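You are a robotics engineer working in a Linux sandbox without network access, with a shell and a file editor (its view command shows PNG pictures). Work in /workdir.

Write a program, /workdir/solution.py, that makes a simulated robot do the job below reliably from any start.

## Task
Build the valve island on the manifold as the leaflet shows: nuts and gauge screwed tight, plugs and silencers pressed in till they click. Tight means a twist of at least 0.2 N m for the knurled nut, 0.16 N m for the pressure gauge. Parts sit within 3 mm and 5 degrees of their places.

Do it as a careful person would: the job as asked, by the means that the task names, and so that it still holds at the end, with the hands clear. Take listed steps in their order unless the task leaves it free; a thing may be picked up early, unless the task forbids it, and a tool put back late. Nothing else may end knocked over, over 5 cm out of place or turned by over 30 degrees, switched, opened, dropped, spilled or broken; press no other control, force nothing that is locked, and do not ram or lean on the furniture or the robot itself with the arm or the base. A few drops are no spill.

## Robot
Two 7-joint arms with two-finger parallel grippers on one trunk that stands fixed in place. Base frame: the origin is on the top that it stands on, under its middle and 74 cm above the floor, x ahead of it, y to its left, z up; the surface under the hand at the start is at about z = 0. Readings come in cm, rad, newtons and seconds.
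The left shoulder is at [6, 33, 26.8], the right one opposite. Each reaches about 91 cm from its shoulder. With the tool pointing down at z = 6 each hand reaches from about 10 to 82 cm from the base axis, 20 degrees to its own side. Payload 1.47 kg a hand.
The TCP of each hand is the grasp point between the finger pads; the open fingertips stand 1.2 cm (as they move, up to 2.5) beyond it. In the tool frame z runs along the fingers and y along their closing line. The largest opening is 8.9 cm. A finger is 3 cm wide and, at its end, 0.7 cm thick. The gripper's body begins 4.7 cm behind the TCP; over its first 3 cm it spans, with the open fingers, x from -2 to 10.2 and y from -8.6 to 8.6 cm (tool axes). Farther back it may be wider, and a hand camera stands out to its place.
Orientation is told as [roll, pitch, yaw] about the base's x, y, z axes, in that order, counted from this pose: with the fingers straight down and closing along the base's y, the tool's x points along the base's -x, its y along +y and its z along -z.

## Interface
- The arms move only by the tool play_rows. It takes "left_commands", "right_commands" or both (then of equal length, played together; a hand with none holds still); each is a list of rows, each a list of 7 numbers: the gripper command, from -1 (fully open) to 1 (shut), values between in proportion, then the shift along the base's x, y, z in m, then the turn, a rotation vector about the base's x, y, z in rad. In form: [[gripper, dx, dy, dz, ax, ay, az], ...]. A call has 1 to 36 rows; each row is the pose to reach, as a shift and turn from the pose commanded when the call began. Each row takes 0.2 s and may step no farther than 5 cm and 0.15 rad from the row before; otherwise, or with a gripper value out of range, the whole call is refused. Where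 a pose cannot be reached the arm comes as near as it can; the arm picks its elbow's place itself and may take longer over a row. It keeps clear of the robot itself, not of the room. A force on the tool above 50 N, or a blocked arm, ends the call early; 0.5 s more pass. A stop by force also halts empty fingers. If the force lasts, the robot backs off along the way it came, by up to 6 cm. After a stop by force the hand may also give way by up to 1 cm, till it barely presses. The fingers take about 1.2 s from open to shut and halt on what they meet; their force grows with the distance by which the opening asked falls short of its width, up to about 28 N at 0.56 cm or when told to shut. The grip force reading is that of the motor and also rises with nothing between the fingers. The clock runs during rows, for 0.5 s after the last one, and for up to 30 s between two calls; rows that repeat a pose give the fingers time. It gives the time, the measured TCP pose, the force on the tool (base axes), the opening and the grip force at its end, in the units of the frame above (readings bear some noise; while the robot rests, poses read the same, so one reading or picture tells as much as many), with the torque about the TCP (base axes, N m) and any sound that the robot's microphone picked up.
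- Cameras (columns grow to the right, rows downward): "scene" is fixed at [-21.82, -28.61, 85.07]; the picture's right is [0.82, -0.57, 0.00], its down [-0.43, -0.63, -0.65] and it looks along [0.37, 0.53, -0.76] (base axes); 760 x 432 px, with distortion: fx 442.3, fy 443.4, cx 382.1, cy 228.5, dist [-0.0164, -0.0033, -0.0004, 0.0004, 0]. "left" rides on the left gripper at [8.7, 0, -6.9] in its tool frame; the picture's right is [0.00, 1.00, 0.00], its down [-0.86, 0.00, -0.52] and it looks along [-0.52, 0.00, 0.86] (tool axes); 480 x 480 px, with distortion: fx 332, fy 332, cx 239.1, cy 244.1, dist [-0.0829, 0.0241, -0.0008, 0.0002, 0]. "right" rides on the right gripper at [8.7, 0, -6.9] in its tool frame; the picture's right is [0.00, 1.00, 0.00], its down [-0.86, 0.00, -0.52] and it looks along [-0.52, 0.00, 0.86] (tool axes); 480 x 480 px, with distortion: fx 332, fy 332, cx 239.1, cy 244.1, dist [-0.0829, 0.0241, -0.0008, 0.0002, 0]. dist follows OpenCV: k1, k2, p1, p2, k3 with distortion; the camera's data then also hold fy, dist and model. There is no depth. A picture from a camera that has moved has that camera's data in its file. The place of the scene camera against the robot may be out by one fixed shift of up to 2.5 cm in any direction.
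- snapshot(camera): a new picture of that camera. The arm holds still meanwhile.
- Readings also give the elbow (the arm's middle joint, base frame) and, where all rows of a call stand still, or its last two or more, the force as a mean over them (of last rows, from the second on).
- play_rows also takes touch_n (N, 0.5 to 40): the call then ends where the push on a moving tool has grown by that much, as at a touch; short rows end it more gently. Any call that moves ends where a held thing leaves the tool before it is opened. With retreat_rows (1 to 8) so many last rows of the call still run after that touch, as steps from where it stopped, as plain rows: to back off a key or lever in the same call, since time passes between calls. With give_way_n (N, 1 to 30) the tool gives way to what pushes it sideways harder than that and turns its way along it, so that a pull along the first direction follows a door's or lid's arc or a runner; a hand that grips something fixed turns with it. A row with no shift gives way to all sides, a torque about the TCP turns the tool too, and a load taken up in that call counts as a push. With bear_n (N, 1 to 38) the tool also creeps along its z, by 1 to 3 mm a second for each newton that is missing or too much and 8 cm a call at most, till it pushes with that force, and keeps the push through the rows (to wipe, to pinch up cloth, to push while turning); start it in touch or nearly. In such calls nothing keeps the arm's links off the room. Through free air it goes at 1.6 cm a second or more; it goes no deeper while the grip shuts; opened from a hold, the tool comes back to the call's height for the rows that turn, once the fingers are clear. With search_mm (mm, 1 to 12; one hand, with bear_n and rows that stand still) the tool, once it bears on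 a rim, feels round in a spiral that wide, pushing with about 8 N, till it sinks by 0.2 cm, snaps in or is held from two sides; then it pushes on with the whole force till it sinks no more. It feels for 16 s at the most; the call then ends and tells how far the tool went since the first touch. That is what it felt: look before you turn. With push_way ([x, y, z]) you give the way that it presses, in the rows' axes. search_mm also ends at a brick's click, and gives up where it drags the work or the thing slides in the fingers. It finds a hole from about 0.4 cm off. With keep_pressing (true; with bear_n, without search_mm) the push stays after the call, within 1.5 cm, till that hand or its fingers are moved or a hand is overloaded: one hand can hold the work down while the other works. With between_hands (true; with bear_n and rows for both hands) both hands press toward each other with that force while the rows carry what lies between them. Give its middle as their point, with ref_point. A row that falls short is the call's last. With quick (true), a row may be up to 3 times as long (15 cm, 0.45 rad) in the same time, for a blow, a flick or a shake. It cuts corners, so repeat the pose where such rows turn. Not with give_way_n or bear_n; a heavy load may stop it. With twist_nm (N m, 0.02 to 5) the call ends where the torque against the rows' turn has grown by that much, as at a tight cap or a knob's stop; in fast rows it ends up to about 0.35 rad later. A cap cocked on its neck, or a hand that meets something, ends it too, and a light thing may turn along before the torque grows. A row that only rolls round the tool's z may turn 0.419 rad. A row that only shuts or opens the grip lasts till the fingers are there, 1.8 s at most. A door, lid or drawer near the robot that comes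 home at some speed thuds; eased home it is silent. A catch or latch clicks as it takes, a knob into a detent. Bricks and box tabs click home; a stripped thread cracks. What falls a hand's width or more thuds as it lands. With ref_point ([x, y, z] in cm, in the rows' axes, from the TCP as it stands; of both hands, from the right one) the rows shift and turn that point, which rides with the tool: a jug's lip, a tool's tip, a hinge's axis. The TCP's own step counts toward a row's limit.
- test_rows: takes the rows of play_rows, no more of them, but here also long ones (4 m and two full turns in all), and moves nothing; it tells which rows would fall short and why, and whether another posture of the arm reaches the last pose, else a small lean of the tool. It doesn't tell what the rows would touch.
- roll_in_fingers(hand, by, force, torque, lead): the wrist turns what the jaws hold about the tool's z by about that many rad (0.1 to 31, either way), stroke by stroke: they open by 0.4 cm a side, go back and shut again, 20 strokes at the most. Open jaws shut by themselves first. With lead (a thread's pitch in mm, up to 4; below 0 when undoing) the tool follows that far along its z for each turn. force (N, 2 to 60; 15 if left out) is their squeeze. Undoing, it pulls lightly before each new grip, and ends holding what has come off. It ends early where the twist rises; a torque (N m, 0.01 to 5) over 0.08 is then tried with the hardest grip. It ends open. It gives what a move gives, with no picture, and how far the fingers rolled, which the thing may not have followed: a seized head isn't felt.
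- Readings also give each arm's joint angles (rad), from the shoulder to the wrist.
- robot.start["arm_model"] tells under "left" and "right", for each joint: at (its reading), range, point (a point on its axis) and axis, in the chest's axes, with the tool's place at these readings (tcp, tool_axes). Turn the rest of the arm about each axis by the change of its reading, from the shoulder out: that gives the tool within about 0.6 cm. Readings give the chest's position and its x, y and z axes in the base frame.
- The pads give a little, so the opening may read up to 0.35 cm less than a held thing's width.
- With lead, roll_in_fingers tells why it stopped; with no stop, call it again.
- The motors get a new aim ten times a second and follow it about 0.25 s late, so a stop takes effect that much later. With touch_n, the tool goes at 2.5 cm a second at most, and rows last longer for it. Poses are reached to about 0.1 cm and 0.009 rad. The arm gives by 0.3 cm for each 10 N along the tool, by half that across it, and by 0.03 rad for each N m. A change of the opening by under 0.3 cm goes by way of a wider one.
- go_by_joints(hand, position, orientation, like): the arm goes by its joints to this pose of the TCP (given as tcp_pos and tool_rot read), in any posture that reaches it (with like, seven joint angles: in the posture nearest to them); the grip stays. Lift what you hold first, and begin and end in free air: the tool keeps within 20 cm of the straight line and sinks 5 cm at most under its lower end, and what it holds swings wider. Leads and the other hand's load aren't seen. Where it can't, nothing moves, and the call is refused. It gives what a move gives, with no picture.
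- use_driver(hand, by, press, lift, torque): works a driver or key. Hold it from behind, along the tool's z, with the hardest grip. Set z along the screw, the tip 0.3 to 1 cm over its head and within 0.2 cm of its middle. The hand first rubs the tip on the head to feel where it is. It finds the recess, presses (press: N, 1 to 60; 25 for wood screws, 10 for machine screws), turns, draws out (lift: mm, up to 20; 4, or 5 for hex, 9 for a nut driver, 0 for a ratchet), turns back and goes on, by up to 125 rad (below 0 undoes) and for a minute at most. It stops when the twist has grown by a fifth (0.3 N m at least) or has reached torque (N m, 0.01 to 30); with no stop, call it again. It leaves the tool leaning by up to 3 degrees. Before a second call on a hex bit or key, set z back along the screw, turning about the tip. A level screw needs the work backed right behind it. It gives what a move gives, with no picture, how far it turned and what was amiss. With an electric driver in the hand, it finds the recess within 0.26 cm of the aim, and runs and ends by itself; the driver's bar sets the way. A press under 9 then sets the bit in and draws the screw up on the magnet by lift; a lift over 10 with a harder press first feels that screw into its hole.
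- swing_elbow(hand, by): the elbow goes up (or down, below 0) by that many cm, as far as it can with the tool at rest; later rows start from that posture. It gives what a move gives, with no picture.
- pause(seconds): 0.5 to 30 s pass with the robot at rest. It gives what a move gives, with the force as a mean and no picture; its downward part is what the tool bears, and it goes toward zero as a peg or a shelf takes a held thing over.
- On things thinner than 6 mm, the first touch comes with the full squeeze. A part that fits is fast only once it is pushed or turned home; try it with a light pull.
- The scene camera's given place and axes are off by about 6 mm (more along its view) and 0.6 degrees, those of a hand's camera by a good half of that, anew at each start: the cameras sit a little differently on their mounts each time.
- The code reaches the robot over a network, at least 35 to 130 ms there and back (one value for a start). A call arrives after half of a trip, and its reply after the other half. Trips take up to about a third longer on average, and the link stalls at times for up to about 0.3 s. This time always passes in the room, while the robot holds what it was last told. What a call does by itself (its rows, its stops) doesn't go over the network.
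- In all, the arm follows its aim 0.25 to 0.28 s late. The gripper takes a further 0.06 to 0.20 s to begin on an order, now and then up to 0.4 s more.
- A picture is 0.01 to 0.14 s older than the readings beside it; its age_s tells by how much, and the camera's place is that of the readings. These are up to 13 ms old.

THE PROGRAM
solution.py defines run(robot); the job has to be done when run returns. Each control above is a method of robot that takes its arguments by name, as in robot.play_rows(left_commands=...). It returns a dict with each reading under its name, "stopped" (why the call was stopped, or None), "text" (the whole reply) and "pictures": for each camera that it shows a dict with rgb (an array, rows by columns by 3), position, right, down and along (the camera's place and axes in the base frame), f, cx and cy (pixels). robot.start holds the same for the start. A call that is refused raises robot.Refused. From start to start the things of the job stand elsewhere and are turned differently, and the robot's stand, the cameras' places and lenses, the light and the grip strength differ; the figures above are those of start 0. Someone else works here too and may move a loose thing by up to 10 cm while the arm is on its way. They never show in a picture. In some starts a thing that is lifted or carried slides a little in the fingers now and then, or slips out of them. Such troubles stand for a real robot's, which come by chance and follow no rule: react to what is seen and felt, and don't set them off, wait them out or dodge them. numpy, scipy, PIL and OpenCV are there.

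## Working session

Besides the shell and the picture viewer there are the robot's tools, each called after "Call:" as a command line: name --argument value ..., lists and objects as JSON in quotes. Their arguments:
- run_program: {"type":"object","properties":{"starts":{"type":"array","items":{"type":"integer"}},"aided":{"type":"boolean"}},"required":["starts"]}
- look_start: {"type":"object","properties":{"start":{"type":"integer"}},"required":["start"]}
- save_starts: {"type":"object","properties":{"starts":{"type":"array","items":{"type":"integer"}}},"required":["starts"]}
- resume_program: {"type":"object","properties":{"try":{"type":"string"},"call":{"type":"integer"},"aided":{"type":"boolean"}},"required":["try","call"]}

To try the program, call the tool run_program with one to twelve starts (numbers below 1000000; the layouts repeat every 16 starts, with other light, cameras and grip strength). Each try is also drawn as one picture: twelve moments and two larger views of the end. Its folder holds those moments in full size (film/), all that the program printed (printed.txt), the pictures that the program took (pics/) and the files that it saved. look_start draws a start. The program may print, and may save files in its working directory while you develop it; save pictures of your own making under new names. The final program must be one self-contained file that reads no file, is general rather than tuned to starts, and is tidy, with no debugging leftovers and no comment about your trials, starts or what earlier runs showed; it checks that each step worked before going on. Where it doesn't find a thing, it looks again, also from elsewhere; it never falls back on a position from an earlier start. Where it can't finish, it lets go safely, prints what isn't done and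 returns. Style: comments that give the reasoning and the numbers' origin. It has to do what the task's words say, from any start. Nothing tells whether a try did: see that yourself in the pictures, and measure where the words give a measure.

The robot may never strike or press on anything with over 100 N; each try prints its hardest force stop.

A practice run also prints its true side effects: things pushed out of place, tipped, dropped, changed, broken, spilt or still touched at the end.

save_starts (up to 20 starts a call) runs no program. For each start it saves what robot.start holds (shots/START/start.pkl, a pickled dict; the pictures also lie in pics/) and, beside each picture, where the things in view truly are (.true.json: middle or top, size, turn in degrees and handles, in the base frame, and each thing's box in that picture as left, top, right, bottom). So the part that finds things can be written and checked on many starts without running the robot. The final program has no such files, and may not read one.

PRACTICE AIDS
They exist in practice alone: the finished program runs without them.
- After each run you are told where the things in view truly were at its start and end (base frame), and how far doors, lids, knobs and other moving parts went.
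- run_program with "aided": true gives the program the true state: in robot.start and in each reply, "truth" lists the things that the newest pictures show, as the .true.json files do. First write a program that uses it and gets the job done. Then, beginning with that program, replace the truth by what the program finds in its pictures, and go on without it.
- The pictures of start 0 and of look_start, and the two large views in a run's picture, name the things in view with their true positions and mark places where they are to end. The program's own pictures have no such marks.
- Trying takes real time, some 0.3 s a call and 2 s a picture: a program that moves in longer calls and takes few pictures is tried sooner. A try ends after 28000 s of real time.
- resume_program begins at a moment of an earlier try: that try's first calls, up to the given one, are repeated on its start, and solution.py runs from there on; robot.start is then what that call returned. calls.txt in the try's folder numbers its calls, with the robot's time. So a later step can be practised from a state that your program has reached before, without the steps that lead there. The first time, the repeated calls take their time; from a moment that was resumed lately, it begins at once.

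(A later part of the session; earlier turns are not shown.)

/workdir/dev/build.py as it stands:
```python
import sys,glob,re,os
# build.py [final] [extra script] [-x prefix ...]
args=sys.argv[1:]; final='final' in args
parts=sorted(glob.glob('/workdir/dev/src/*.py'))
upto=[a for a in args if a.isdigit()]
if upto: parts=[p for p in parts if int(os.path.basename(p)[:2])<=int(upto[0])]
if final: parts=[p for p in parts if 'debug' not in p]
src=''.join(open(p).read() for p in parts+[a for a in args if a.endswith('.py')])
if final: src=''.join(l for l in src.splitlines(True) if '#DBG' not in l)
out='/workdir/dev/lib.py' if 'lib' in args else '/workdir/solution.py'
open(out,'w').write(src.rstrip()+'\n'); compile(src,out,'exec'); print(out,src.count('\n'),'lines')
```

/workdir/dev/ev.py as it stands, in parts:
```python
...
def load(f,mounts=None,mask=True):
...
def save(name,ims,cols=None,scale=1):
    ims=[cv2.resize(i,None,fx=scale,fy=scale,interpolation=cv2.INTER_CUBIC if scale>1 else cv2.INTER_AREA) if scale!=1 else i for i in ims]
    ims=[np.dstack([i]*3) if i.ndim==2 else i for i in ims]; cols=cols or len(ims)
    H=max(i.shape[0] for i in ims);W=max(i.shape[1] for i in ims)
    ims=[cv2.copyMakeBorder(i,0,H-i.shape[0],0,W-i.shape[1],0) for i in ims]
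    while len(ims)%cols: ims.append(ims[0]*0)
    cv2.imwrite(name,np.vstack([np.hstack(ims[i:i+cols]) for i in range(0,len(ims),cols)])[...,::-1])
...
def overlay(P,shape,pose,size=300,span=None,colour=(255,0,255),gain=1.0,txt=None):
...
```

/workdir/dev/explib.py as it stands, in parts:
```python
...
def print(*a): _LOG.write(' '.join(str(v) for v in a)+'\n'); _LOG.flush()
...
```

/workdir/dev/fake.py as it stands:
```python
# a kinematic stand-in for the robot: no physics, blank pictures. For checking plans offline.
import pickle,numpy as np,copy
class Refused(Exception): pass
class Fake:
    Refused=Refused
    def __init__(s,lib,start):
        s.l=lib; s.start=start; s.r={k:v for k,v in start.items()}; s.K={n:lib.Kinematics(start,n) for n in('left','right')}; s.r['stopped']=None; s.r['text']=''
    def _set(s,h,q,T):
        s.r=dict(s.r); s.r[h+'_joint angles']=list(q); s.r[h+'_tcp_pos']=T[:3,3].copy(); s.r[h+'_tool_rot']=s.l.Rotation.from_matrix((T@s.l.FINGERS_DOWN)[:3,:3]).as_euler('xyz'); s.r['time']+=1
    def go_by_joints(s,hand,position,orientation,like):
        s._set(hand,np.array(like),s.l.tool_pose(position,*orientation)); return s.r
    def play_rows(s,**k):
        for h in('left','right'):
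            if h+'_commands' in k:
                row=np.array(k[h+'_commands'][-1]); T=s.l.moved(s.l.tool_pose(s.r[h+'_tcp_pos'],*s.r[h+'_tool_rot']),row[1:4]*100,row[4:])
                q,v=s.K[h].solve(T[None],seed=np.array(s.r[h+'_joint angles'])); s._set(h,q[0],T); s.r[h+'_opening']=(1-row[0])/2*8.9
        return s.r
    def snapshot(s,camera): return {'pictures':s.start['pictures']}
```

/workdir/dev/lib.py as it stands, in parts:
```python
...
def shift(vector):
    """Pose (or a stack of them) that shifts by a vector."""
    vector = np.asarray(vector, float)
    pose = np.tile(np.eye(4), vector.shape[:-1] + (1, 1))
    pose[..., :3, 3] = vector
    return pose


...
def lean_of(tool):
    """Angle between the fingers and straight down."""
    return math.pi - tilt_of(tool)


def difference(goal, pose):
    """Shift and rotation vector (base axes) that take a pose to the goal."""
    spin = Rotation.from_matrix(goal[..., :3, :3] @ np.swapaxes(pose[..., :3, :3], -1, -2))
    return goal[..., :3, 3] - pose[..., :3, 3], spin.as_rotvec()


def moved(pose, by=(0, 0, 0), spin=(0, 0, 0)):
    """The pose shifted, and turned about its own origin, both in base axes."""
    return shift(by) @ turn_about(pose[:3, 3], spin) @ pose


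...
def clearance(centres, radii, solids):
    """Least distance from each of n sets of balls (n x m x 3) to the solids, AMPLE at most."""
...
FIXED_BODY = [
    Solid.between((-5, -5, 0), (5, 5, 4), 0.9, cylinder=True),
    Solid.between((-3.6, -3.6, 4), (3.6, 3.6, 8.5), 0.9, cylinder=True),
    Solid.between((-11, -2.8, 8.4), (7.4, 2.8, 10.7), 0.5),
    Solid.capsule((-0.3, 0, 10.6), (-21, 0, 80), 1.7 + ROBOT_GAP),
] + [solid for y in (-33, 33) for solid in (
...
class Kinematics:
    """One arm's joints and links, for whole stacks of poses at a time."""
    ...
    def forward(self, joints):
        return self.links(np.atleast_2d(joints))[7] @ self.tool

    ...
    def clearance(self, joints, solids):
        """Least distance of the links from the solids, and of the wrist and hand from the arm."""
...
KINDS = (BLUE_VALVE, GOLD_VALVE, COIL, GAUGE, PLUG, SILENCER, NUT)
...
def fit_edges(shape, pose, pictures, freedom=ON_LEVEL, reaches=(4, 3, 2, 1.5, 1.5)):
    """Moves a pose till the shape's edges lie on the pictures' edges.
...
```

Call:
resume_program --try "018_start0" --call 89 --aided true

```text
start 0: the program ran to its end; ended at 216 s after 16 calls; force stops 0; side effects: air valve4 is still touched; picture: runs/019_start0/film.png
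truly, at the start (base frame, cm): blue lift valve middle [34.8, 36.2, 1.8], turned -104.0 degrees; black coil middle [31.2, 46.7, 1.4], turned 67.0 degrees; gold stroke valve middle [33.1, 24.6, 1.8], turned -4.0 degrees; black coil middle [40.6, 49.0, 1.4], turned -51.0 degrees; black coil middle [28.0, 65.0, 1.4], turned 53.0 degrees; knurled nut middle [26.2, -1.6, 2.8], turned -76.0 degrees; grey plug middle [8.9, 8.0, 1.6], turned -60.0 degrees; knurled nut middle [19.1, -5.4, 2.8], turned -67.0 degrees; grey plug middle [10.8, -18.4, 1.6], turned 100.0 degrees; knurled nut middle [21.7, -10.3, 2.8], turned -104.0 degrees; grey plug middle [29.0, 11.6, 1.6], turned 61.0 degrees; knurled nut middle [28.4, -10.9, 2.8], turned -122.0 degrees; grey plug middle [40.9, -6.0, 1.6], turned 156.0 degrees; white silencer middle [48.5, -7.5, 2.3], turned 4.0 degrees; white silencer middle [28.8, 26.0, 2.3], turned 18.0 degrees; pressure gauge middle [36.5, 14.1, 2.0], turned 19.0 degrees
truly, at the end (base frame, cm): blue lift valve middle [36.4, -20.7, 1.8], turned 179.0 degrees; black coil middle [31.2, 46.7, 1.4], turned 67.0 degrees; gold stroke valve middle [33.1, 24.6, 1.8], turned -4.0 degrees; black coil middle [40.6, 49.0, 1.4], turned -51.0 degrees; blue lift valve middle [46.8, 56.5, 24.1], turned 159.0 degrees; black coil middle [28.0, 65.0, 1.4], turned 53.0 degrees; knurled nut middle [26.2, -1.6, 2.8], turned -76.0 degrees; grey plug middle [8.9, 8.0, 1.6], turned -60.0 degrees; knurled nut middle [19.1, -5.4, 2.8], turned -67.0 degrees; grey plug middle [10.8, -18.4, 1.6], turned 100.0 degrees; knurled nut middle [21.7, -10.3, 2.8], turned -104.0 degrees; grey plug middle [29.0, 11.6, 1.6], turned 61.0 degrees; knurled nut middle [28.4, -10.9, 2.8], turned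 -122.0 degrees; grey plug middle [40.9, -6.0, 1.6], turned 156.0 degrees; white silencer middle [48.5, -7.5, 2.3], turned 4.0 degrees; white silencer middle [28.8, 26.0, 2.3], turned 18.0 degrees
25] -> [ 0.39 -0.3  -0.25  2.25  1.25  0.38  2.26] it found no way there; nothing moved
B ok [ 0.04 -0.53 -0.38  2.67  1.94 -0.26  2.25] -> [ 0.18 -0.41 -0.38  2.57  1.88  0.26  2.3 ] got [ 0.17 -0.41 -0.37  2.57  1.87  0.26  2.31] t 200.0 op 2.6 None
  back ok [ 0.17 -0.41 -0.37  2.57  1.87  0.26  2.31] -> [ 0.18 -0.41 -0.38  2.57  1.88 -0.26  2.3 ] got [ 0.19 -0.41 -0.39  2.57  1.89 -0.26  2.28] t 201.4 op 2.6 None
B ok [ 0.19 -0.41 -0.39  2.57  1.89 -0.26  2.28] -> [ 0.18 -0.41 -0.38  2.57  1.88 -0.05  2.3 ] got [ 0.22 -0.41 -0.41  2.56  1.9  -0.07  2.28] t 202.6 op 2.6 None
  back ok [ 0.22 -0.41 -0.41  2.56  1.9  -0.07  2.28] -> [ 0.18 -0.41 -0.38  2.57  1.88 -0.26  2.3 ] got [ 0.2  -0.41 -0.4   2.57  1.88 -0.26  2.29] t 204.3 op 2.6 None
B ok [ 0.2  -0.41 -0.4   2.57  1.88 -0.26  2.29] -> [ 0.18 -0.41 -0.38  2.57  1.88  0.7   2.3 ] got [ 0.17 -0.41 -0.37  2.57  1.89  0.7   2.3 ] t 206.3 op 2.6 None
  back ok [ 0.17 -0.41 -0.37  2.57  1.89  0.7   2.3 ] -> [ 0.18 -0.41 -0.38  2.57  1.88 -0.26  2.3 ] got [ 0.16 -0.41 -0.37  2.56  1.93 -0.25  2.25] t 208.3 op 2.6 None
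B ok [ 0.16 -0.41 -0.37  2.56  1.93 -0.25  2.25] -> [ 0.18 -0.41 -0.38  2.57  1.25 -0.26  2.3 ] got [ 0.17 -0.4  -0.37  2.56  1.28 -0.25  2.28] t 209.8 op 2.6 None
  back ok [ 0.17 -0.4  -0.37  2.56  1.28 -0.25  2.28] -> [ 0.18 -0.41 -0.38  2.57  1.88 -0.26  2.3 ] got [ 0.16 -0.41 -0.37  2.56  1.91 -0.25  2.28] t 211.3 op 2.6 None
B ok [ 0.16 -0.41 -0.37  2.56  1.91 -0.25  2.28] -> [ 0.18 -0.41 -0.38  2.57  1.88 -0.7   2.3 ] got [ 0.13 -0.4  -0.34  2.56  1.9  -0.68  2.28] t 212.6 op 2.6 None
  back ok [ 0.13 -0.4  -0.34  2.56  1.9  -0.68  2.28] -> [ 0.18 -0.41 -0.38  2.57  1.88 -0.26  2.3 ] got [ 0.19 -0.41 -0.38  2.57  1.88 -0.27  2.3 ] t 213.9 op 2.6 None
B ok [ 0.19 -0.41 -0.38  2.57  1.88 -0.27  2.3 ] -> [ 0.18 -0.41 -0.38  2.27  1.88 -0.26  2.3 ] got [ 0.2  -0.41 -0.4   2.27  1.87 -0.27  2.3 ] t 215.0 op 2.6 None
  back ok [ 0.2  -0.41 -0.4   2.27  1.87 -0.27  2.3 ] -> [ 0.18 -0.41 -0.38  2.57  1.88 -0.26  2.3 ] got [ 0.13 -0.4  -0.34  2.57  1.91 -0.24  2.28] t 216.2 op 2.6 None
B REFUSED [ 0.13 -0.4  -0.34  2.57  1.91 -0.24  2.28] -> [ 0.18 -0.41 -0.38  2.57  0.5  -0.26  2.3 ] it found no way there; nothing moved
B REFUSED [ 0.13 -0.4  -0.34  2.57  1.91 -0.24  2.28] -> [ 0.18 -0.41  0.    2.4   0.    1.15  2.3 ] it found no way there; nothing moved
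B REFUSED [ 0.13 -0.4  -0.34  2.57  1.91 -0.24  2.28] -> [ 0.   -0.41  0.    2.4   0.    1.15  0.  ] it found no way there; nothing moved
```

```bash
cd /workdir; cat runs/019_start0/printed.txt | head -8; cat runs/019_start0/calls.txt | tail -22; grep -n "refused" runs/018_*/log.txt | head -30; cat /tmp/g1.py
```

```text
time: 197.8
left_tcp_pos: [39.33, 55.83, 23.15]
left_tool_rot: [-0.798, -0.347, 1.696]
left_ft_force
B REFUSED [ 0.04 -0.53 -0.38  2.67  1.94 -0.26  2.25] -> [ 0.39 -0.3  -0.25  2.25  1.25  0.38  2.26] it found no way there; nothing moved
B ok [ 0.04 -0.53 -0.38  2.67  1.94 -0.26  2.25] -> [ 0.18 -0.41 -0.38  2.57  1.88  0.26  2.3 ] got [ 0.17 -0.41 -0.37  2.57  1.87  0.26  2.31] t 200.0 op 2.6 None
  back ok [ 0.17 -0.41 -0.37  2.57  1.87  0.26  2.31] -> [ 0.18 -0.41 -0.38  2.57  1.88 -0.26  2.3 ] got [ 0.19 -0.41 -0.39  2.57  1.89 -0.26  2.28] t 201.4 op 2.6 None
B ok [ 0.19 -0.41 -0.39  2.57  1.89 -0.26  2.28] -> [ 0.18 -0.41 -0.38  2.57  1.88 -0.05  2.3 ] got [ 0.22 -0.41 -0.41  2.56  1.9  -0.07  2.28] t 202.6 op 2.6 None
80 182.9 s go_by_joints
81 183.9 s play_rows
82 184.0 s snapshot
83 186.8 s play_rows
84 190.2 s play_rows
85 191.8 s play_rows
86 193.4 s play_rows
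87 194.4 s play_rows
88 195.8 s play_rows
89 197.8 s go_by_joints
90 200.0 s go_by_joints
91 201.4 s go_by_joints
92 202.6 s go_by_joints
93 204.3 s go_by_joints
94 206.3 s go_by_joints
95 208.3 s go_by_joints
96 209.8 s go_by_joints
97 211.3 s go_by_joints
98 212.6 s go_by_joints
99 213.9 s go_by_joints
100 215.0 s go_by_joints
101 216.2 s go_by_joints
runs/018_start0/log.txt:100: 114.6 TROUBLE the left arm was refused its way: it found no way there; nothing moved
runs/018_start0/log.txt:167: 195.4 TROUBLE the left arm was refused its way: it found no way there; nothing moved
runs/018_start0/log.txt:169: 195.4 TROUBLE the left arm was refused its way: it found no way there; nothing moved
runs/018_start0/log.txt:171: 195.4 TROUBLE the left arm was refused its way: it found no way there; nothing moved
runs/018_start0/log.txt:173: 195.4 TROUBLE the left arm was refused its way: it found no way there; nothing moved
runs/018_start0/log.txt:175: 195.4 TROUBLE the left arm was refused its way: it found no way there; nothing moved
runs/018_start0/log.txt:177: 195.4 TROUBLE the left arm was refused its way: it found no way there; nothing moved
runs/018_start0/log.txt:180: 198.6 TROUBLE the left arm was refused its way: it found no way there; nothing moved
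runs/018_start0/log.txt:182: 198.6 TROUBLE the left arm was refused its way: it found no way there; nothing moved
runs/018_start0/log.txt:184: 198.6 TROUBLE the left arm was refused its way: it found no way there; nothing moved
runs/018_start0/log.txt:186: 198.6 TROUBLE the left arm was refused its way: it found no way there; nothing moved
runs/018_start0/log.txt:188: 198.6 TROUBLE the left arm was refused its way: it found no way there; nothing moved
runs/018_start13/log.txt:310: 331.7 TROUBLE the left arm was refused its way: it found no way there; nothing moved
runs/018_start13/log.txt:312: 331.7 TROUBLE the left arm was refused its way: it found no way there; nothing moved
runs/018_start13/log.txt:315: 336.8 TROUBLE the left arm was refused its way: it found no way there; nothing moved
import sys; sys.path.insert(0,'/workdir/dev')
from ev import *
from fake import Fake
def setup(d):
    st=pickle.load(open(d+'/start.pkl','rb')); F=Fake(lib,st); c=Cell(F); R,m=room_of(d); c.room=R
    for h in c.hands: h.mount=m[h.name]
    for h in c.hands:
        q=h.parking_place(); F._set(h.name,q,h.arm.forward(q)[0]); c.reply=F.r; h.aim=h.pose; h.parked=True
    return c,R,F
def show(c,F,a,b):
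    h=c.left; a=np.array(a,float); b=np.array(b,float); F._set('left',a,h.arm.forward(a)[0]); F.r['left_opening']=3.5; c.reply=F.r
    path=h.route(b,h.surroundings()); print('path',len(path))
    last=a
    for p,q in zip(path,path[1:]):
        for j in h.pieces(p,q):
            Q=np.linspace(last,j,21); T=h.arm.forward(Q); w=T[:,:3,3]
            d=unit(w[-1]-w[0]); perp=np.linalg.norm(np.cross(w-w[0],d),axis=1).max()
            print('   to',j,w[-1],'lean %.0f maxlean %.0f'%(np.degrees(lean_of(T[-1])),np.degrees(lean_of(T).max())),'stray %.1f sink %.1f'%(perp,min(w[0,2],w[-1,2])-w[:,2].min()),'self %.1f'%h.arm.clearance(Q,FIXED_BODY).min(), 'minJ6 %.2f'%np.abs(Q[:,5]).min())
            last=j
c,R,F=setup('/workdir/runs/018_start0')
show(c,F,[-0.11,-0.43,0,2.82,0,0.76,-0.35],[0.87,-0.67,-0.5,2.71,2.79,-1.06,-2.49])
show(c,F,[0,0,0,0,0,0,0]+c.left.parking_place(),[-0.03,-0.51,-0.5,2.9,2.5,-0.89,2.34])
show(c,F,[-0.03,-0.51,-0.5,2.9,2.5,-0.89,2.34],[0.02,-0.72,0,2.77,0.01,1.35,0.02])
show(c,F,[-0.03,-0.51,-0.5,2.9,2.5,-0.89,2.34],[0.8,0.54,0,1.7,0.27,0.73,2.18])
c,R,F=setup('/workdir/runs/018_start13')
show(c,F,[0.41,-0.66,0,2.76,0,1.04,0.41],[-0.68,-0.54,0.5,2.85,-2.79,-0.81,0.84])
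```

```bash
cd /workdir; export OMP_NUM_THREADS=1 OPENBLAS_NUM_THREADS=1; python dev/build.py lib; cat > /tmp/g2.py <<'E'
import sys; sys.path.insert(0,'/workdir/dev')
from ev import *
st=pickle.load(open('/workdir/runs/018_start0/start.pkl','rb'))
K=Kinematics(st,'left')
def f(a,b,tag):
    Q=np.linspace(a,b,21); T=K.forward(Q); w=T[:,:3,3]
    by,sp=difference(T[-1],T[0])
    dev=max(np.linalg.norm(difference(T[i],moved(T[0],by*i/20,sp*i/20))[1]) for i in range(21))
    g=T[:,2,:3]  # world up in tool frame
    tilt=np.degrees(np.arccos(np.clip(g@g[0],-1,1)))
    print(tag,'rot %.0f dev %.0f'%(np.degrees(np.linalg.norm(sp)),np.degrees(dev)),'lean %.0f..%.0f..%.0f'%(np.degrees(lean_of(T[0])),np.degrees(lean_of(T).max()),np.degrees(lean_of(T[-1]))),'tilt change max %.0f end %.0f'%(tilt.max(),tilt[-1]),'z',w[0,2].round(1),w[:,2].min().round(1),w[-1,2].round(1),'len %.1f'%np.linalg.norm(by), 'self %.1f'%K.clearance(Q,FIXED_BODY).min())
A=[0.18,-0.41,-0.38,2.57,1.88,-0.26,2.3]
f([0.04,-0.53,-0.38,2.67,1.94,-0.26,2.25],[0.39,-0.3,-0.25,2.25,1.25,0.38,2.26],'REF')
for B in ([0.18,-0.41,-0.38,2.57,1.88,0.26,2.3],[0.18,-0.41,-0.38,2.57,1.88,0.7,2.3],[0.18,-0.41,-0.38,2.57,1.25,-0.26,2.3],[0.18,-0.41,-0.38,2.57,1.88,-0.7,2.3],[0.18,-0.41,-0.38,2.27,1.88,-0.26,2.3]): f(A,B,'ok '); f(B,A,'  ok')
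for B in ([0.18,-0.41,-0.38,2.57,0.5,-0.26,2.3],[0.18,-0.41,0,2.4,0,1.15,2.3],[0.0,-0.41,0,2.4,0,1.15,0.0]): f(A,B,'REF')
E
python /tmp/g2.py; sed -n 90,104p runs/018_start0/log.txt | cut -c1-250;  sed -n 158,182p runs/018_start0/log.txt | cut -c1-250
```

```text
/workdir/dev/lib.py 2401 lines
REF rot 80 dev 3 lean 49..65..64 tilt change max 28 end 28 z 23.2 23.2 40.3 len 41.9 self 3.0
ok  rot 30 dev 0 lean 49..63..63 tilt change max 20 end 20 z 24.5 24.5 27.2 len 13.3 self 3.0
  ok rot 30 dev 0 lean 63..63..49 tilt change max 20 end 20 z 27.2 24.5 24.5 len 13.3 self 3.0
ok  rot 55 dev 0 lean 49..79..79 tilt change max 37 end 37 z 24.5 24.5 32.6 len 23.9 self 3.0
  ok rot 55 dev 0 lean 79..79..49 tilt change max 37 end 37 z 32.6 24.5 24.5 len 23.9 self 3.0
ok  rot 36 dev 0 lean 49..59..59 tilt change max 29 end 29 z 24.5 24.5 31.4 len 8.5 self 3.0
  ok rot 36 dev 0 lean 59..59..49 tilt change max 29 end 29 z 31.4 24.5 24.5 len 8.5 self 3.0
ok  rot 25 dev 0 lean 49..49..47 tilt change max 17 end 17 z 24.5 24.5 25.9 len 11.3 self 3.0
  ok rot 25 dev 0 lean 47..49..49 tilt change max 17 end 17 z 25.9 24.5 24.5 len 11.3 self 3.0
ok  rot 17 dev 0 lean 49..66..66 tilt change max 17 end 17 z 24.5 24.5 39.8 len 16.8 self 3.0
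  ok rot 17 dev 0 lean 66..66..49 tilt change max 17 end 17 z 39.8 24.5 24.5 len 16.8 self 3.0
REF rot 79 dev 0 lean 49..67..67 tilt change max 63 end 63 z 24.5 24.5 38.5 len 17.4 self 3.0
REF rot 143 dev 24 lean 49..58..0 tilt change max 49 end 49 z 24.5 24.2 24.2 len 26.4 self 3.0
REF rot 108 dev 175 lean 49..58..0 tilt change max 77 end 49 z 24.5 24.2 24.2 len 20.1 self 3.0
 102.1    seen True sharp 18 TRUTH off [ 0.01  0.05 -0.1 ] dyaw 0.2 tilt 0.0/0
 102.1    plan blue valve [34.81 36.25  1.7 ] tilt 0 sharp 18 direct left cost 5.9 w2.6 0.0 at [35.03 36.2   3.15] lean 0 open 3.8 q [-0.11 -0.43  0.    2.82  0.    0.76 -0.35] | 4.7 at [20.99 32.39  5.95] lean 0 open 3.4 q [ 0.86 -0.66 -0.5   2.71  
 104.9      l rows1  [34.99, 36.18, 11.34] err [-0.04 -0.02 -0.01] F [0.1, 0.8, 0.7] Tz -0.01 op 3.79 0.10 q3,7 0.00 -0.35  
 108.3      l rows14 {'touch_n': 6} [34.97, 36.17, 4.33] err [-0.06 -0.03 -0.02] F [0.1, -1.1, -0.1] Tz 0.01 op 3.79 0.00 q3,7 0.00 -0.34  
 109.9      l rows5 {'touch_n': 6} [34.97, 36.24, 3.17] err [-0.06  0.04  0.02] F [0.1, 0.0, -0.4] Tz 0.00 op 3.79 0.00 q3,7 -0.00 -0.34  
 110.9      l rows2  [35.02, 36.19, 3.15] err [-0.06  0.02  0.02] F [0.4, 0.2, 0.1] Tz 0.02 op 3.79 0.10 q3,7 -0.01 -0.36  
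 112.3      l rows2  [35.02, 36.19, 3.16] err [-0.06  0.02  0.03] F [-0.3, 0.8, 0.4] Tz 0.01 op 2.60 27.80 q3,7 -0.01 -0.35  
 113.3      l rows2  [35.09, 36.25, 4.38] err [0.01 0.08 0.03] F [0.6, -0.3, -1.9] Tz 0.00 op 2.60 28.20 q3,7 -0.01 -0.36  
 114.6      l rows3  [34.93, 36.17, 11.36] err [-0.1  -0.03  0.01] F [0.2, -0.8, -1.0] Tz -0.02 op 2.60 27.60 q3,7 -0.01 -0.35  
 114.6    plan blue valve [34.81 36.25  1.7 ] tilt 0 sharp 18 direct left cost 4.7 w2.6 4.7 at [20.98 32.39  5.96] lean 0 open 3.4 q [ 0.87 -0.67 -0.5   2.71  2.79 -1.06 -2.49]
 114.6 TROUBLE the left arm was refused its way: it found no way there; nothing moved
 114.6    plan blue valve [34.81 36.25  1.7 ] tilt 0 sharp 18 RESTAGE left cost 9.5 w2.6 0.5 at [ 44.   -18.22   3.16] lean 0 open 3.4 q [ 0.93  0.68  0.    1.41  0.    1.05 -0.64]
 117.2      l go dq 0.06 [45.81, 15.63, 42.17] err [ 0.    0.   -0.04] F [0.5, 0.2, -1.6] Tz -0.01 op 2.60 27.60 q3,7 0.06 -0.50  
 119.7      l go dq 0.03 [44.0, -18.09, 11.49] err [0.   0.09 0.13] F [-0.1, 0.4, -1.1] Tz 0.00 op 2.60 27.90 q3,7 0.03 -0.63  
 119.7    picture 13 left hold
 183.7    seen True sharp 16 TRUTH off [ 0.05  0.01 -0.1 ] dyaw -0.1 tilt 0.0/0
 183.7    plan blue valve [ 6.85 52.11  1.7 ] tilt 0 sharp 16 direct left cost 7.6 w2.6 4.5 at [ 9.57 49.29  3.34] lean 15 open 3.8 q [-0.03 -0.51 -0.5   2.9   2.5  -0.89  2.33] | 1.5 at [24.69 32.39  6.14] lean 15 open 3.4 q [ 0.02 -0.71  0.    2.76
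 186.6      l rows1  [10.81, 48.01, 11.3] err [-0.02  0.03 -0.  ] F [0.2, -0.3, 0.3] Tz -0.02 op 3.74 0.10 q3,7 -0.50 2.33  
 190.0      l rows14 {'touch_n': 6} [9.61, 49.33, 4.48] err [ 0.04  0.04 -0.06] F [-0.8, -0.1, -0.1] Tz 0.03 op 3.74 0.10 q3,7 -0.56 2.45  
 191.6      l rows5 {'touch_n': 6} [9.58, 49.31, 3.34] err [ 0.01  0.02 -0.  ] F [0.5, 1.4, 0.3] Tz 0.03 op 3.74 0.00 q3,7 -0.54 2.51  
 193.2      l rows2  [9.59, 49.32, 3.34] err [ 0.02  0.03 -0.  ] F [0.2, 0.8, 0.2] Tz 0.01 op 2.58 27.40 q3,7 -0.54 2.51  
 194.2      l rows2  [9.55, 49.23, 4.56] err [-0.02 -0.06  0.02] F [0.9, 0.6, -0.8] Tz -0.03 op 2.58 28.10 q3,7 -0.56 2.45  
 195.4      l rows3  [10.86, 47.91, 11.49] err [ 0.03 -0.07  0.19] F [0.3, -0.2, -2.0] Tz 0.02 op 2.58 27.60 q3,7 -0.50 2.34  
 195.4    plan blue valve [ 6.85 52.11  1.7 ] tilt 0 sharp 16 direct left cost 1.5 w2.6 1.5 at [24.67 32.39  6.14] lean 15 open 3.4 q [ 0.02 -0.72  0.    2.77  0.01  1.35  0.02]
 195.4 TROUBLE the left arm was refused its way: it found no way there; nothing moved
 195.4    plan blue valve [ 6.85 52.11  1.7 ] tilt 0 sharp 16 direct left cost 2.6 w2.6 2.6 at [24.67 32.39  6.14] lean 15 open 3.4 q [ 0.7  -0.87 -0.6   2.75 -0.36  1.44  0.44]
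 195.4 TROUBLE the left arm was refused its way: it found no way there; nothing moved
 195.4    plan blue valve [ 6.85 52.11  1.7 ] tilt 0 sharp 16 direct left cost 2.6 w2.6 2.6 at [24.67 32.39  6.14] lean 15 open 3.4 q [-0.65 -0.87  0.6   2.75  0.37  1.44 -0.39]
 195.4 TROUBLE the left arm was refused its way: it found no way there; nothing moved
 195.4    plan blue valve [ 6.85 52.11  1.7 ] tilt 0 sharp 16 direct left cost 6.5 w2.6 6.5 at [24.67 32.39  6.14] lean 15 open 3.4 q [ 0.02 -0.72  0.    2.77  0.01  1.35  0.02]
 195.4 TROUBLE the left arm was refused its way: it found no way there; nothing moved
 195.4    plan blue valve [ 6.85 52.11  1.7 ] tilt 0 sharp 16 direct left cost 7.6 w2.6 7.6 at [24.67 32.39  6.14] lean 15 open 3.4 q [ 0.7  -0.87 -0.6   2.75 -0.36  1.44  0.44]
 195.4 TROUBLE the left arm was refused its way: it found no way there; nothing moved
 195.4    plan blue valve [ 6.85 52.11  1.7 ] tilt 0 sharp 16 direct left cost 7.6 w2.6 7.6 at [24.67 32.39  6.14] lean 15 open 3.4 q [-0.65 -0.87  0.6   2.75  0.37  1.44 -0.39]
 195.4 TROUBLE the left arm was refused its way: it found no way there; nothing moved
 195.4    plan blue valve [ 6.85 52.11  1.7 ] tilt 0 sharp 16 RESTAGE left cost 11.0 w2.6 2.0 at [ 48.   -16.09   3.34] lean 15 open 3.4 q [0.8  0.54 0.   1.7  0.27 0.73 2.18]
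 198.6      l go dq 0.08 [39.32, 55.9, 23.19] err [0.01 0.04 0.  ] F [0.4, -0.2, -2.5] Tz -0.02 op 2.58 27.80 q3,7 -0.39 2.23  
 198.6 TROUBLE the left arm was refused its way: it found no way there; nothing moved
 198.6    plan blue valve [ 6.85 52.11  1.7 ] tilt 0 sharp 16 RESTAGE left cost 11.0 w2.6 2.0 at [ 44.09 -20.     3.34] lean 15 open 3.4 q [ 1.03  0.61  0.    1.58 -0.3   0.84 -1.92]
 198.6 TROUBLE the left arm was refused its way: it found no way there; nothing moved
```

```bash
cd /workdir; cat dev/ev.py; cat /tmp/h1.py; ls runs/018_*/ | grep -c hold; grep -h "  hold " runs/018_start13/log.txt | cut -c1-260 | head -60
```

```text
# helpers for offline evaluation
import sys,glob,pickle,time,os; sys.path.insert(0,'/workdir/dev')
from lib import *
import lib
lib._LOG[0]=open('/tmp/ev_log.txt','w')
class Stub: pass
_cells={}
def cell_for(f):
    dd=os.path.dirname(f)
    if dd not in _cells:
        c=Stub(); c.robot=Stub(); c.robot.start=c.reply=pickle.load(open(dd+'/start.pkl','rb')); c.hands=[Hand(c,'left'),Hand(c,'right')]; _cells[dd]=c
    return _cells[dd]
def load(f,mounts=None,mask=True):
    d=pickle.load(open(f,'rb')); p=dict(d['pic']); p['rgb']=cv2.imdecode(p['rgb'],1); h=d['cam']
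    if h=='scene': P=Picture(p,camera_pose(p),np.eye(4))
    else:
        tool=tool_pose(d[h+'_tcp_pos'],*d[h+'_tool_rot'])
        P=Picture(p,tool,inverse(tool)@d['pose'] if mounts is None else mounts[h])
        if mask:
            c=cell_for(f); c.reply=d

            c.hands[h=='right'].hide_robot(P)
    P.d=d; P.hand=h; P.truth=d['truth']; P.f=f; return P
def save(name,ims,cols=None,scale=1):
    ims=[cv2.resize(i,None,fx=scale,fy=scale,interpolation=cv2.INTER_CUBIC if scale>1 else cv2.INTER_AREA) if scale!=1 else i for i in ims]
    ims=[np.dstack([i]*3) if i.ndim==2 else i for i in ims]; cols=cols or len(ims)
    H=max(i.shape[0] for i in ims);W=max(i.shape[1] for i in ims)
    ims=[cv2.copyMakeBorder(i,0,H-i.shape[0],0,W-i.shape[1],0) for i in ims]
    while len(ims)%cols: ims.append(ims[0]*0)
    cv2.imwrite(name,np.vstack([np.hstack(ims[i:i+cols]) for i in range(0,len(ims),cols)])[...,::-1])
def load_old(f):
    d=pickle.load(open(f,'rb')); h=d['cam']; tool=tool_pose(d[h+'_tcp_pos'],*d[h+'_tool_rot'])
    v=np.array({'left':[0.009,-0.054,-0.135,-0.003,0.005,-0.003],'right':[0.447,0.196,0.67,-0.005,-0.002,0.001]}[h])
    m=frame((0,1,0),unit((-.856,0,-.517)),unit((-.517,0,.856)),(8.65,0,-6.93))@shift(v[:3])@turn_by(v[3:])
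    P=Picture(d['pictures'][h],tool,m); P.d=d; P.hand=h; P.truth=d.get('truth'); P.f=f; return P
def overlay(P,shape,pose,size=300,span=None,colour=(255,0,255),gain=1.0,txt=None):
    mid=apply(pose,shape.middle); c=P.project(mid); half=span or 1.1*shape.radius*P.focal[0]/np.linalg.norm(mid-P.eye); s=size/2/half
    M=np.array([[s,0,size/2-s*c[0]],[0,s,size/2-s*c[1]]]); im=cv2.warpAffine(P.rgb,M,(size,size),flags=cv2.INTER_CUBIC)
    if gain!=1: im=(255*(im/255.)**(1/gain)).astype(np.uint8)
    pts=shape.edges(pose,P)[0]
    if len(pts):
        for q in P.project(pts)@M[:,:2].T+M[:,2]: cv2.circle(im,tuple(np.round(q*8).astype(int)),5,colour,-1,cv2.LINE_AA,3)
    if txt: cv2.putText(im,txt,(2,12),0,0.42,(255,255,0),1)
    return im
def kind_of(t):
    for k in KINDS:
        w=k.name.split()
        if all(x in t['name'] for x in w): return k
def compare(parts,truth):
    out=[]; used=set()
    for t in truth:
        k=kind_of(t)
        if k is None: continue
        near=sorted(parts,key=lambda p:np.linalg.norm(p.middle[:2]-t['centre'][:2]))[:1]
        if not near or np.linalg.norm(near[0].middle[:2]-t['centre'][:2])>2: out.append('MISS %s %s'%(k.name,t['centre'])); continue
        p=near[0]; used.add(id(p)); e=p.middle-t['centre']; dy=math.degrees(wrap(yaw_of(p.pose)-math.radians(t['yaw']+90)))
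        bad=p.kind is not k or abs(math.degrees(tilt_of(p.pose))-t['tilt'])>10 or (not k.round and t['tilt']<2 and abs(dy)>10) or np.abs(e).max()>0.6
        if bad: out.append('BAD %s as %s e%s dyaw %.0f tilt %.0f/%d'%(k.name,p.kind.name,e,dy,math.degrees(tilt_of(p.pose)),t['tilt']))
    return out+['extra %s %s t%.0f'%(p.kind.name,p.middle,math.degrees(tilt_of(p.pose))) for p in parts if id(p) not in used]
def all_truth(Ps):
    out=[]
    for P in Ps:
        for t in P.truth:
            if not any(u['name']==t['name'] and np.linalg.norm(np.subtract(u['centre'],t['centre']))<0.5 for u in out): out.append(t)
    return out
DIRS=sorted(glob.glob('/workdir/runs/01[67]_start*'))
def room_of(d):
    R=Room(-46.5); R.manifold,R.plate,R.leaflet,R.low,R.high,R.right_limit,mounts=pickle.load(open(d+'/room.pkl','rb'))
    if os.path.exists(d+'/fix.pkl'): R.plate,R.leaflet=pickle.load(open(d+'/fix.pkl','rb'))
    R.low=np.array([-8,R.manifold[1,3]-65]); R.high=R.manifold[:2,3]+(47.5,65); return R,mounts
def pics_of(d,pat='p*.pkl'):
    R,mounts=room_of(d); last={}; out=[]
    for f in sorted(glob.glob(d+'/p[0-9]*.pkl')):
        import fnmatch
        want=any(fnmatch.fnmatch(os.path.basename(f),p) for p in pat.split(','))
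        if not want and (len(last)==2 or 'over' not in f): continue
        P=load(f,mounts); last[P.hand]=P.balance(R.expected(P),last.get(P.hand))
        if want: out.append(P)
    return R,out
def aim_of(P,d=18): return apply(P.pose,(0,0,d))
def true_pose(t):
    k=kind_of(t); T=flat(0,0,0,math.radians(t['yaw']+90)); m=apply(T,k.shape.middle); lvl=2.0 if t['centre'][2]-k.shape.middle[2]>1 else 0.0
    return k,shift((t['centre'][0]-m[0],t['centre'][1]-m[1],lvl))@T
import sys; sys.path.insert(0,'/workdir/dev')
from ev import *
ims=[]
for s,ns in ((13,(13,19,26,38,43,55,69,76)),(3,(14,)),(9,())):
    for f in sorted(glob.glob('/workdir/runs/018_start%d/p*_hold.pkl'%s)):
        n=int(os.path.basename(f)[1:4])
        if n not in ns: continue
        P=load(f,mask=True); k,hold=P.d['hold'][P.hand=='right']; k=KINDS[k]
        ims.append(overlay(P,k.shape,P.tool@hold,400,txt='%d/%d'%(s,n),gain=1.3))
save('/tmp/a.png',ims,3)
71
 110.2    hold blue valve support 0.81 change [0.05 0.   0.04] [ 0.    0.03 -0.  ] TRUTH off [-0.07  0.   -0.01] dyaw -0.1 tilt 0.3/0 TRUTH off [-0.07  0.   -0.05] dyaw -0.2 tilt 1.3/0
 140.6    hold gold valve support 0.69 change [-0.08  0.    0.03] [ 0.   -0.01  0.  ] TRUTH off [ 0.08 -0.   -0.15] dyaw 0.0 tilt 0.2/0 TRUTH off [ 0.01 -0.   -0.18] dyaw 0.0 tilt 0.6/0
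 175.4    hold gold valve support 0.51 change [-0.05  0.    0.1 ] [ 0.   -0.01  0.  ] TRUTH off [0.01 0.01 0.41] dyaw -0.3 tilt 0.1/2 TRUTH off [-0.03  0.01  0.31] dyaw -0.3 tilt 0.3/2
 176.5    hold gold valve support 0.75 change [ 0. -0. -0.] [-0. -0.  0.] TRUTH off [ 0.    0.01 -0.05] dyaw -0.0 tilt 0.3/1 TRUTH off [ 0.    0.01 -0.04] dyaw -0.0 tilt 0.3/1
 212.1    hold blue valve support 0.83 change [0.01 0.   0.  ] [ 0.  0. -0.] TRUTH off [ 0.06 -0.   -0.1 ] dyaw 0.1 tilt 0.2/0 TRUTH off [ 0.05 -0.   -0.1 ] dyaw 0.1 tilt 0.3/0
 246.6    hold coil support 0.83 change [-0.06  0.    0.07] [-0.    0.01 -0.  ] TRUTH off [-0.07 -0.05 -0.06] dyaw 0.2 tilt 0.2/0 TRUTH off [-0.14 -0.05 -0.13] dyaw 0.2 tilt 0.4/0
 276.6    hold coil support 0.94 change [-0.02 -0.   -0.03] [ 0. -0.  0.] TRUTH off [-0.02 -0.02 -0.06] dyaw -0.1 tilt 0.2/0 TRUTH off [-0.03 -0.02 -0.03] dyaw -0.1 tilt 0.1/0
 309.7    hold coil support 0.82 change [-0.05  0.   -0.03] [0. 0. 0.] TRUTH off [-0.07 -0.03 -0.03] dyaw -0.1 tilt 0.1/1 TRUTH off [-0.12 -0.03 -0.01] dyaw -0.1 tilt 0.1/1
 354.6    hold coil support 0.88 change [ 0.01  0.   -0.07] [-0. -0. -0.] TRUTH off [-0.13  0.01  0.08] dyaw 0.1 tilt 0.1/2 TRUTH off [-0.08  0.01  0.12] dyaw 0.1 tilt 0.1/2
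 402.2    hold nut support 0.85 change [-0.21 -0.    0.09] [ 0.   -0.04  0.  ] TRUTH off [-0.04  0.03  0.01] dyaw 97.9 tilt 0.2/0 TRUTH off [-0.21  0.03 -0.08] dyaw 97.9 tilt 2.1/0
 403.5    hold nut support 0.86 change [-0.08 -0.    0.14] [-0.    0.01  0.  ] TRUTH off [-0.19  0.01 -0.11] dyaw 97.9 tilt 0.0/2 TRUTH off [-0.27  0.01 -0.25] dyaw 97.9 tilt 0.7/2
 403.5    hold nut support 0.85 change [-0.01  0.    0.01] [-0. -0.  0.] TRUTH off [-0.27  0.01 -0.25] dyaw 97.9 tilt 0.7/2 TRUTH off [-0.28  0.01 -0.26] dyaw 97.9 tilt 0.7/2
 649.6    hold nut support 0.81 change [-0.19  0.    0.11] [-0.   -0.04  0.  ] TRUTH off [-0.    0.04 -0.  ] dyaw 101.8 tilt 0.2/0 TRUTH off [-0.11  0.15 -0.11] dyaw 101.8 tilt 2.4/0
 650.7    hold nut support 0.79 change [-0.05 -0.    0.11] [-0.    0.02  0.  ] TRUTH off [-0.15  0.14 -0.11] dyaw 102.0 tilt 0.2/2 TRUTH off [-0.19  0.19 -0.22] dyaw 102.0 tilt 0.9/2
 883.9    hold nut support 0.92 change [-0.17 -0.    0.11] [ 0.   -0.02  0.  ] TRUTH off [-0.03  0.03  0.02] dyaw -103.4 tilt 0.1/0 TRUTH off [-0.09  0.16 -0.09] dyaw -103.4 tilt 1.5/0
 883.9    hold nut support 0.90 change [-0.03  0.    0.02] [-0. -0.  0.] TRUTH off [-0.09  0.16 -0.09] dyaw -103.4 tilt 1.5/0 TRUTH off [-0.09  0.18 -0.11] dyaw -103.4 tilt 1.6/0
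1118.1    hold nut support 0.81 change [-0.2   0.    0.17] [ 0.   -0.02  0.  ] TRUTH off [ 0.04  0.05 -0.06] dyaw -134.5 tilt 0.2/0 TRUTH off [ 0.11  0.22 -0.23] dyaw -134.5 tilt 1.3/0
1118.1    hold nut support 0.82 change [-0.03  0.    0.03] [ 0. -0. -0.] TRUTH off [ 0.11  0.22 -0.13] dyaw -134.5 tilt 1.3/0 TRUTH off [ 0.12  0.24 -0.16] dyaw -134.5 tilt 1.4/0
1349.5    hold plug support 0.91 change [-0.06  0.    0.1 ] [-0.    0.02  0.  ] TRUTH off [-0.01  0.05 -0.05] dyaw -0.2 tilt 0.3/0 TRUTH off [-0.11  0.05 -0.15] dyaw -0.2 tilt 1.3/0
1349.5    hold plug support 1.00 change [-0.07  0.    0.11] [-0.    0.01 -0.  ] TRUTH off [-0.11  0.05 -0.15] dyaw -0.2 tilt 1.3/0 TRUTH off [-0.19  0.05 -0.27] dyaw -0.2 tilt 2.0/0
1350.8    hold plug support 0.98 change [-0.03  0.    0.03] [ 0. -0.  0.] TRUTH off [-0.22  0.04 -0.22] dyaw -0.2 tilt 0.2/1 TRUTH off [-0.24  0.04 -0.25] dyaw -0.2 tilt 0.1/1
1391.9    hold plug support 0.88 change [ 0.02 -0.   -0.04] [ 0.   -0.01 -0.  ] TRUTH off [-0.04  0.02 -0.08] dyaw 0.1 tilt 0.1/0 TRUTH off [-0.    0.02 -0.03] dyaw 0.1 tilt 0.4/0
1419.7    hold plug support 0.83 change [ 0.05 -0.   -0.02] [-0.  0. -0.] TRUTH off [-0.05  0.06  0.01] dyaw 0.1 tilt 0.1/0 TRUTH off [-0.    0.06  0.02] dyaw 0.1 tilt 0.1/0
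1460.2    hold plug support 0.83 change [ 0.01  0.   -0.06] [-0.   -0.01 -0.  ] TRUTH off [-0.07  0.01 -0.02] dyaw -0.2 tilt 0.2/0 TRUTH off [-0.05  0.01  0.04] dyaw -0.2 tilt 0.5/0
1507.1    hold silencer support 0.77 change [-0.07  0.   -0.05] [ 0.   -0.01  0.  ]  
1537.7    hold silencer support 0.69 change [-0.11 -0.    0.17] [-0.    0.02 -0.  ]  
1537.7    hold silencer support 0.69 change [-0.  0.  0.] [-0.  0. -0.]  
1574.5    hold gauge support 0.24 change [-0.   -0.    0.01] [0.   0.01 0.  ]  
```

```bash
cd /workdir; export OMP_NUM_THREADS=1 OPENBLAS_NUM_THREADS=1; cat > /tmp/h2.py <<'E'
import sys; sys.path.insert(0,'/workdir/dev')
from ev import *
def holds():
    out=[]
    for d in sorted(glob.glob('/workdir/runs/018_start*')):
        files=sorted(glob.glob(d+'/p[0-9]*.pkl')); prev=''
        for f in files:
            if f.endswith('_hold.pkl') and not prev.endswith('_hold.pkl'):
                P=load(f,mask=False); k,hold=P.d['hold'][P.hand=='right']; out.append((f.split('runs/018_')[1][:-9],P,KINDS[k],hold))
            prev=f
    return out
if __name__=='__main__':
  ims=[]
  for name,P,k,hold in holds():
    known=P.tool@hold; a,c,z=P.tool[:3,:3].T
    N=np.array([(*0.06*a,0,0,0),(*0.1*c,0,0,0),(*0.05*z,0,0,0),(0,0,0,*0.01*c),(0,0,0,*0.01*z)])
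    s=lambda v: fit_edges(k.shape,shift(v)@known,[P],N,reaches=(3,2,1.5,1.5))[1]
    print('%-14s %-10s'%(name,k.name),'z',np.array([s(-d*Z) for d in (-.8,-.6,-.4,-.2,0,.2,.4,.6,.8)]),'x',np.array([s(d*a) for d in (-.6,-.3,.3,.6)]))
    ims.append(overlay(P,k.shape,known,250,txt=name,gain=1.3))
  save('/tmp/a.png',ims,7)
E
rm -f /tmp/a.png; python /tmp/h2.py
```

```text
start0/p013    blue valve z [0.18 0.2  0.24 0.7  0.71 0.63 0.54 0.42 0.4 ] x [0.37 0.39 0.43 0.34]
start13/p013   blue valve z [0.18 0.21 0.3  0.7  0.67 0.66 0.33 0.26 0.27] x [0.25 0.29 0.33 0.31]
start13/p016   gold valve z [0.19 0.22 0.24 0.67 0.7  0.54 0.42 0.3  0.21] x [0.32 0.44 0.36 0.34]
start13/p019   gold valve z [0.13 0.15 0.15 0.19 0.49 0.59 0.64 0.71 0.4 ] x [0.19 0.18 0.39 0.22]
start13/p023   blue valve z [0.29 0.32 0.29 0.63 0.75 0.57 0.28 0.23 0.27] x [0.36 0.36 0.34 0.37]
start13/p026   coil       z [0.18 0.3  0.25 0.74 0.75 0.73 0.27 0.27 0.11] x [0.22 0.73 0.25 0.29]
start13/p029   coil       z [0.17 0.22 0.31 0.75 0.76 0.43 0.28 0.18 0.16] x [0.3  0.73 0.3  0.2 ]
start13/p032   coil       z [0.18 0.29 0.21 0.64 0.73 0.71 0.28 0.26 0.12] x [0.21 0.61 0.23 0.29]
start13/p035   coil       z [0.35 0.38 0.38 0.45 0.86 0.59 0.42 0.42 0.23] x [0.22 0.44 0.52 0.32]
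start13/p038   nut        z [0.21 0.18 0.19 0.51 0.64 0.23 0.15 0.18 0.26] x [0.22 0.3  0.19 0.24]
start13/p043   nut        z [0.17 0.16 0.21 0.28 0.68 0.6  0.2  0.19 0.21] x [0.2  0.27 0.19 0.19]
start13/p047   nut        z [0.24 0.24 0.2  0.52 0.73 0.31 0.18 0.22 0.26] x [0.19 0.32 0.2  0.24]
start13/p051   nut        z [0.15 0.13 0.16 0.52 0.72 0.79 0.14 0.17 0.32] x [0.13 0.23 0.17 0.26]
start13/p055   plug       z [0.12 0.13 0.13 0.32 0.58 0.21 0.16 0.18 0.15] x [0.17 0.27 0.17 0.11]
start13/p060   plug       z [0.16 0.21 0.23 0.46 0.76 0.64 0.28 0.23 0.22] x [0.12 0.17 0.17 0.18]
start13/p063   plug       z [0.17 0.2  0.19 0.32 0.71 0.63 0.27 0.21 0.22] x [0.19 0.14 0.23 0.2 ]
start13/p066   plug       z [0.12 0.12 0.18 0.5  0.59 0.22 0.16 0.18 0.1 ] x [0.25 0.48 0.19 0.14]
start13/p069   silencer   z [0.29 0.31 0.44 0.57 0.57 0.26 0.24 0.2  0.17] x [0.35 0.28 0.29 0.17]
start13/p072   silencer   z [0.32 0.26 0.4  0.35 0.59 0.27 0.31 0.21 0.18] x [0.33 0.47 0.23 0.29]
start13/p076   gauge      z [0.16 0.18 0.17 0.18 0.25 0.26 0.23 0.15 0.16] x [0.18 0.18 0.16 0.12]
start3/p014    blue valve z [0.2  0.21 0.31 0.71 0.77 0.78 0.36 0.26 0.25] x [0.28 0.68 0.31 0.29]
start3/p021    gold valve z [0.23 0.28 0.48 0.77 0.81 0.54 0.34 0.23 0.24] x [0.38 0.44 0.37 0.34]
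start3/p024    gold valve z [0.24 0.21 0.27 0.62 0.74 0.4  0.43 0.37 0.26] x [0.3  0.57 0.31 0.29]
start3/p028    blue valve z [0.18 0.26 0.47 0.63 0.74 0.64 0.38 0.26 0.32] x [0.42 0.44 0.46 0.48]
start3/p031    coil       z [0.15 0.29 0.31 0.8  0.77 0.82 0.22 0.26 0.18] x [0.27 0.71 0.3  0.31]
start9/p013    blue valve z [0.32 0.34 0.28 0.74 0.71 0.47 0.3  0.27 0.29] x [0.33 0.38 0.31 0.31]
start9/p016    gold valve z [0.22 0.22 0.31 0.74 0.67 0.53 0.4  0.34 0.26] x [0.27 0.43 0.33 0.28]
start9/p022    gold valve z [0.21 0.29 0.28 0.25 0.7  0.51 0.26 0.19 0.21] x [0.25 0.3  0.34 0.26]
start9/p025    blue valve z [0.32 0.27 0.27 0.41 0.45 0.17 0.23 0.24 0.19] x [0.2  0.2  0.25 0.16]
start9/p028    coil       z [0.12 0.23 0.25 0.36 0.69 0.08 0.28 0.18 0.15] x [0.22 0.21 0.21 0.15]
```

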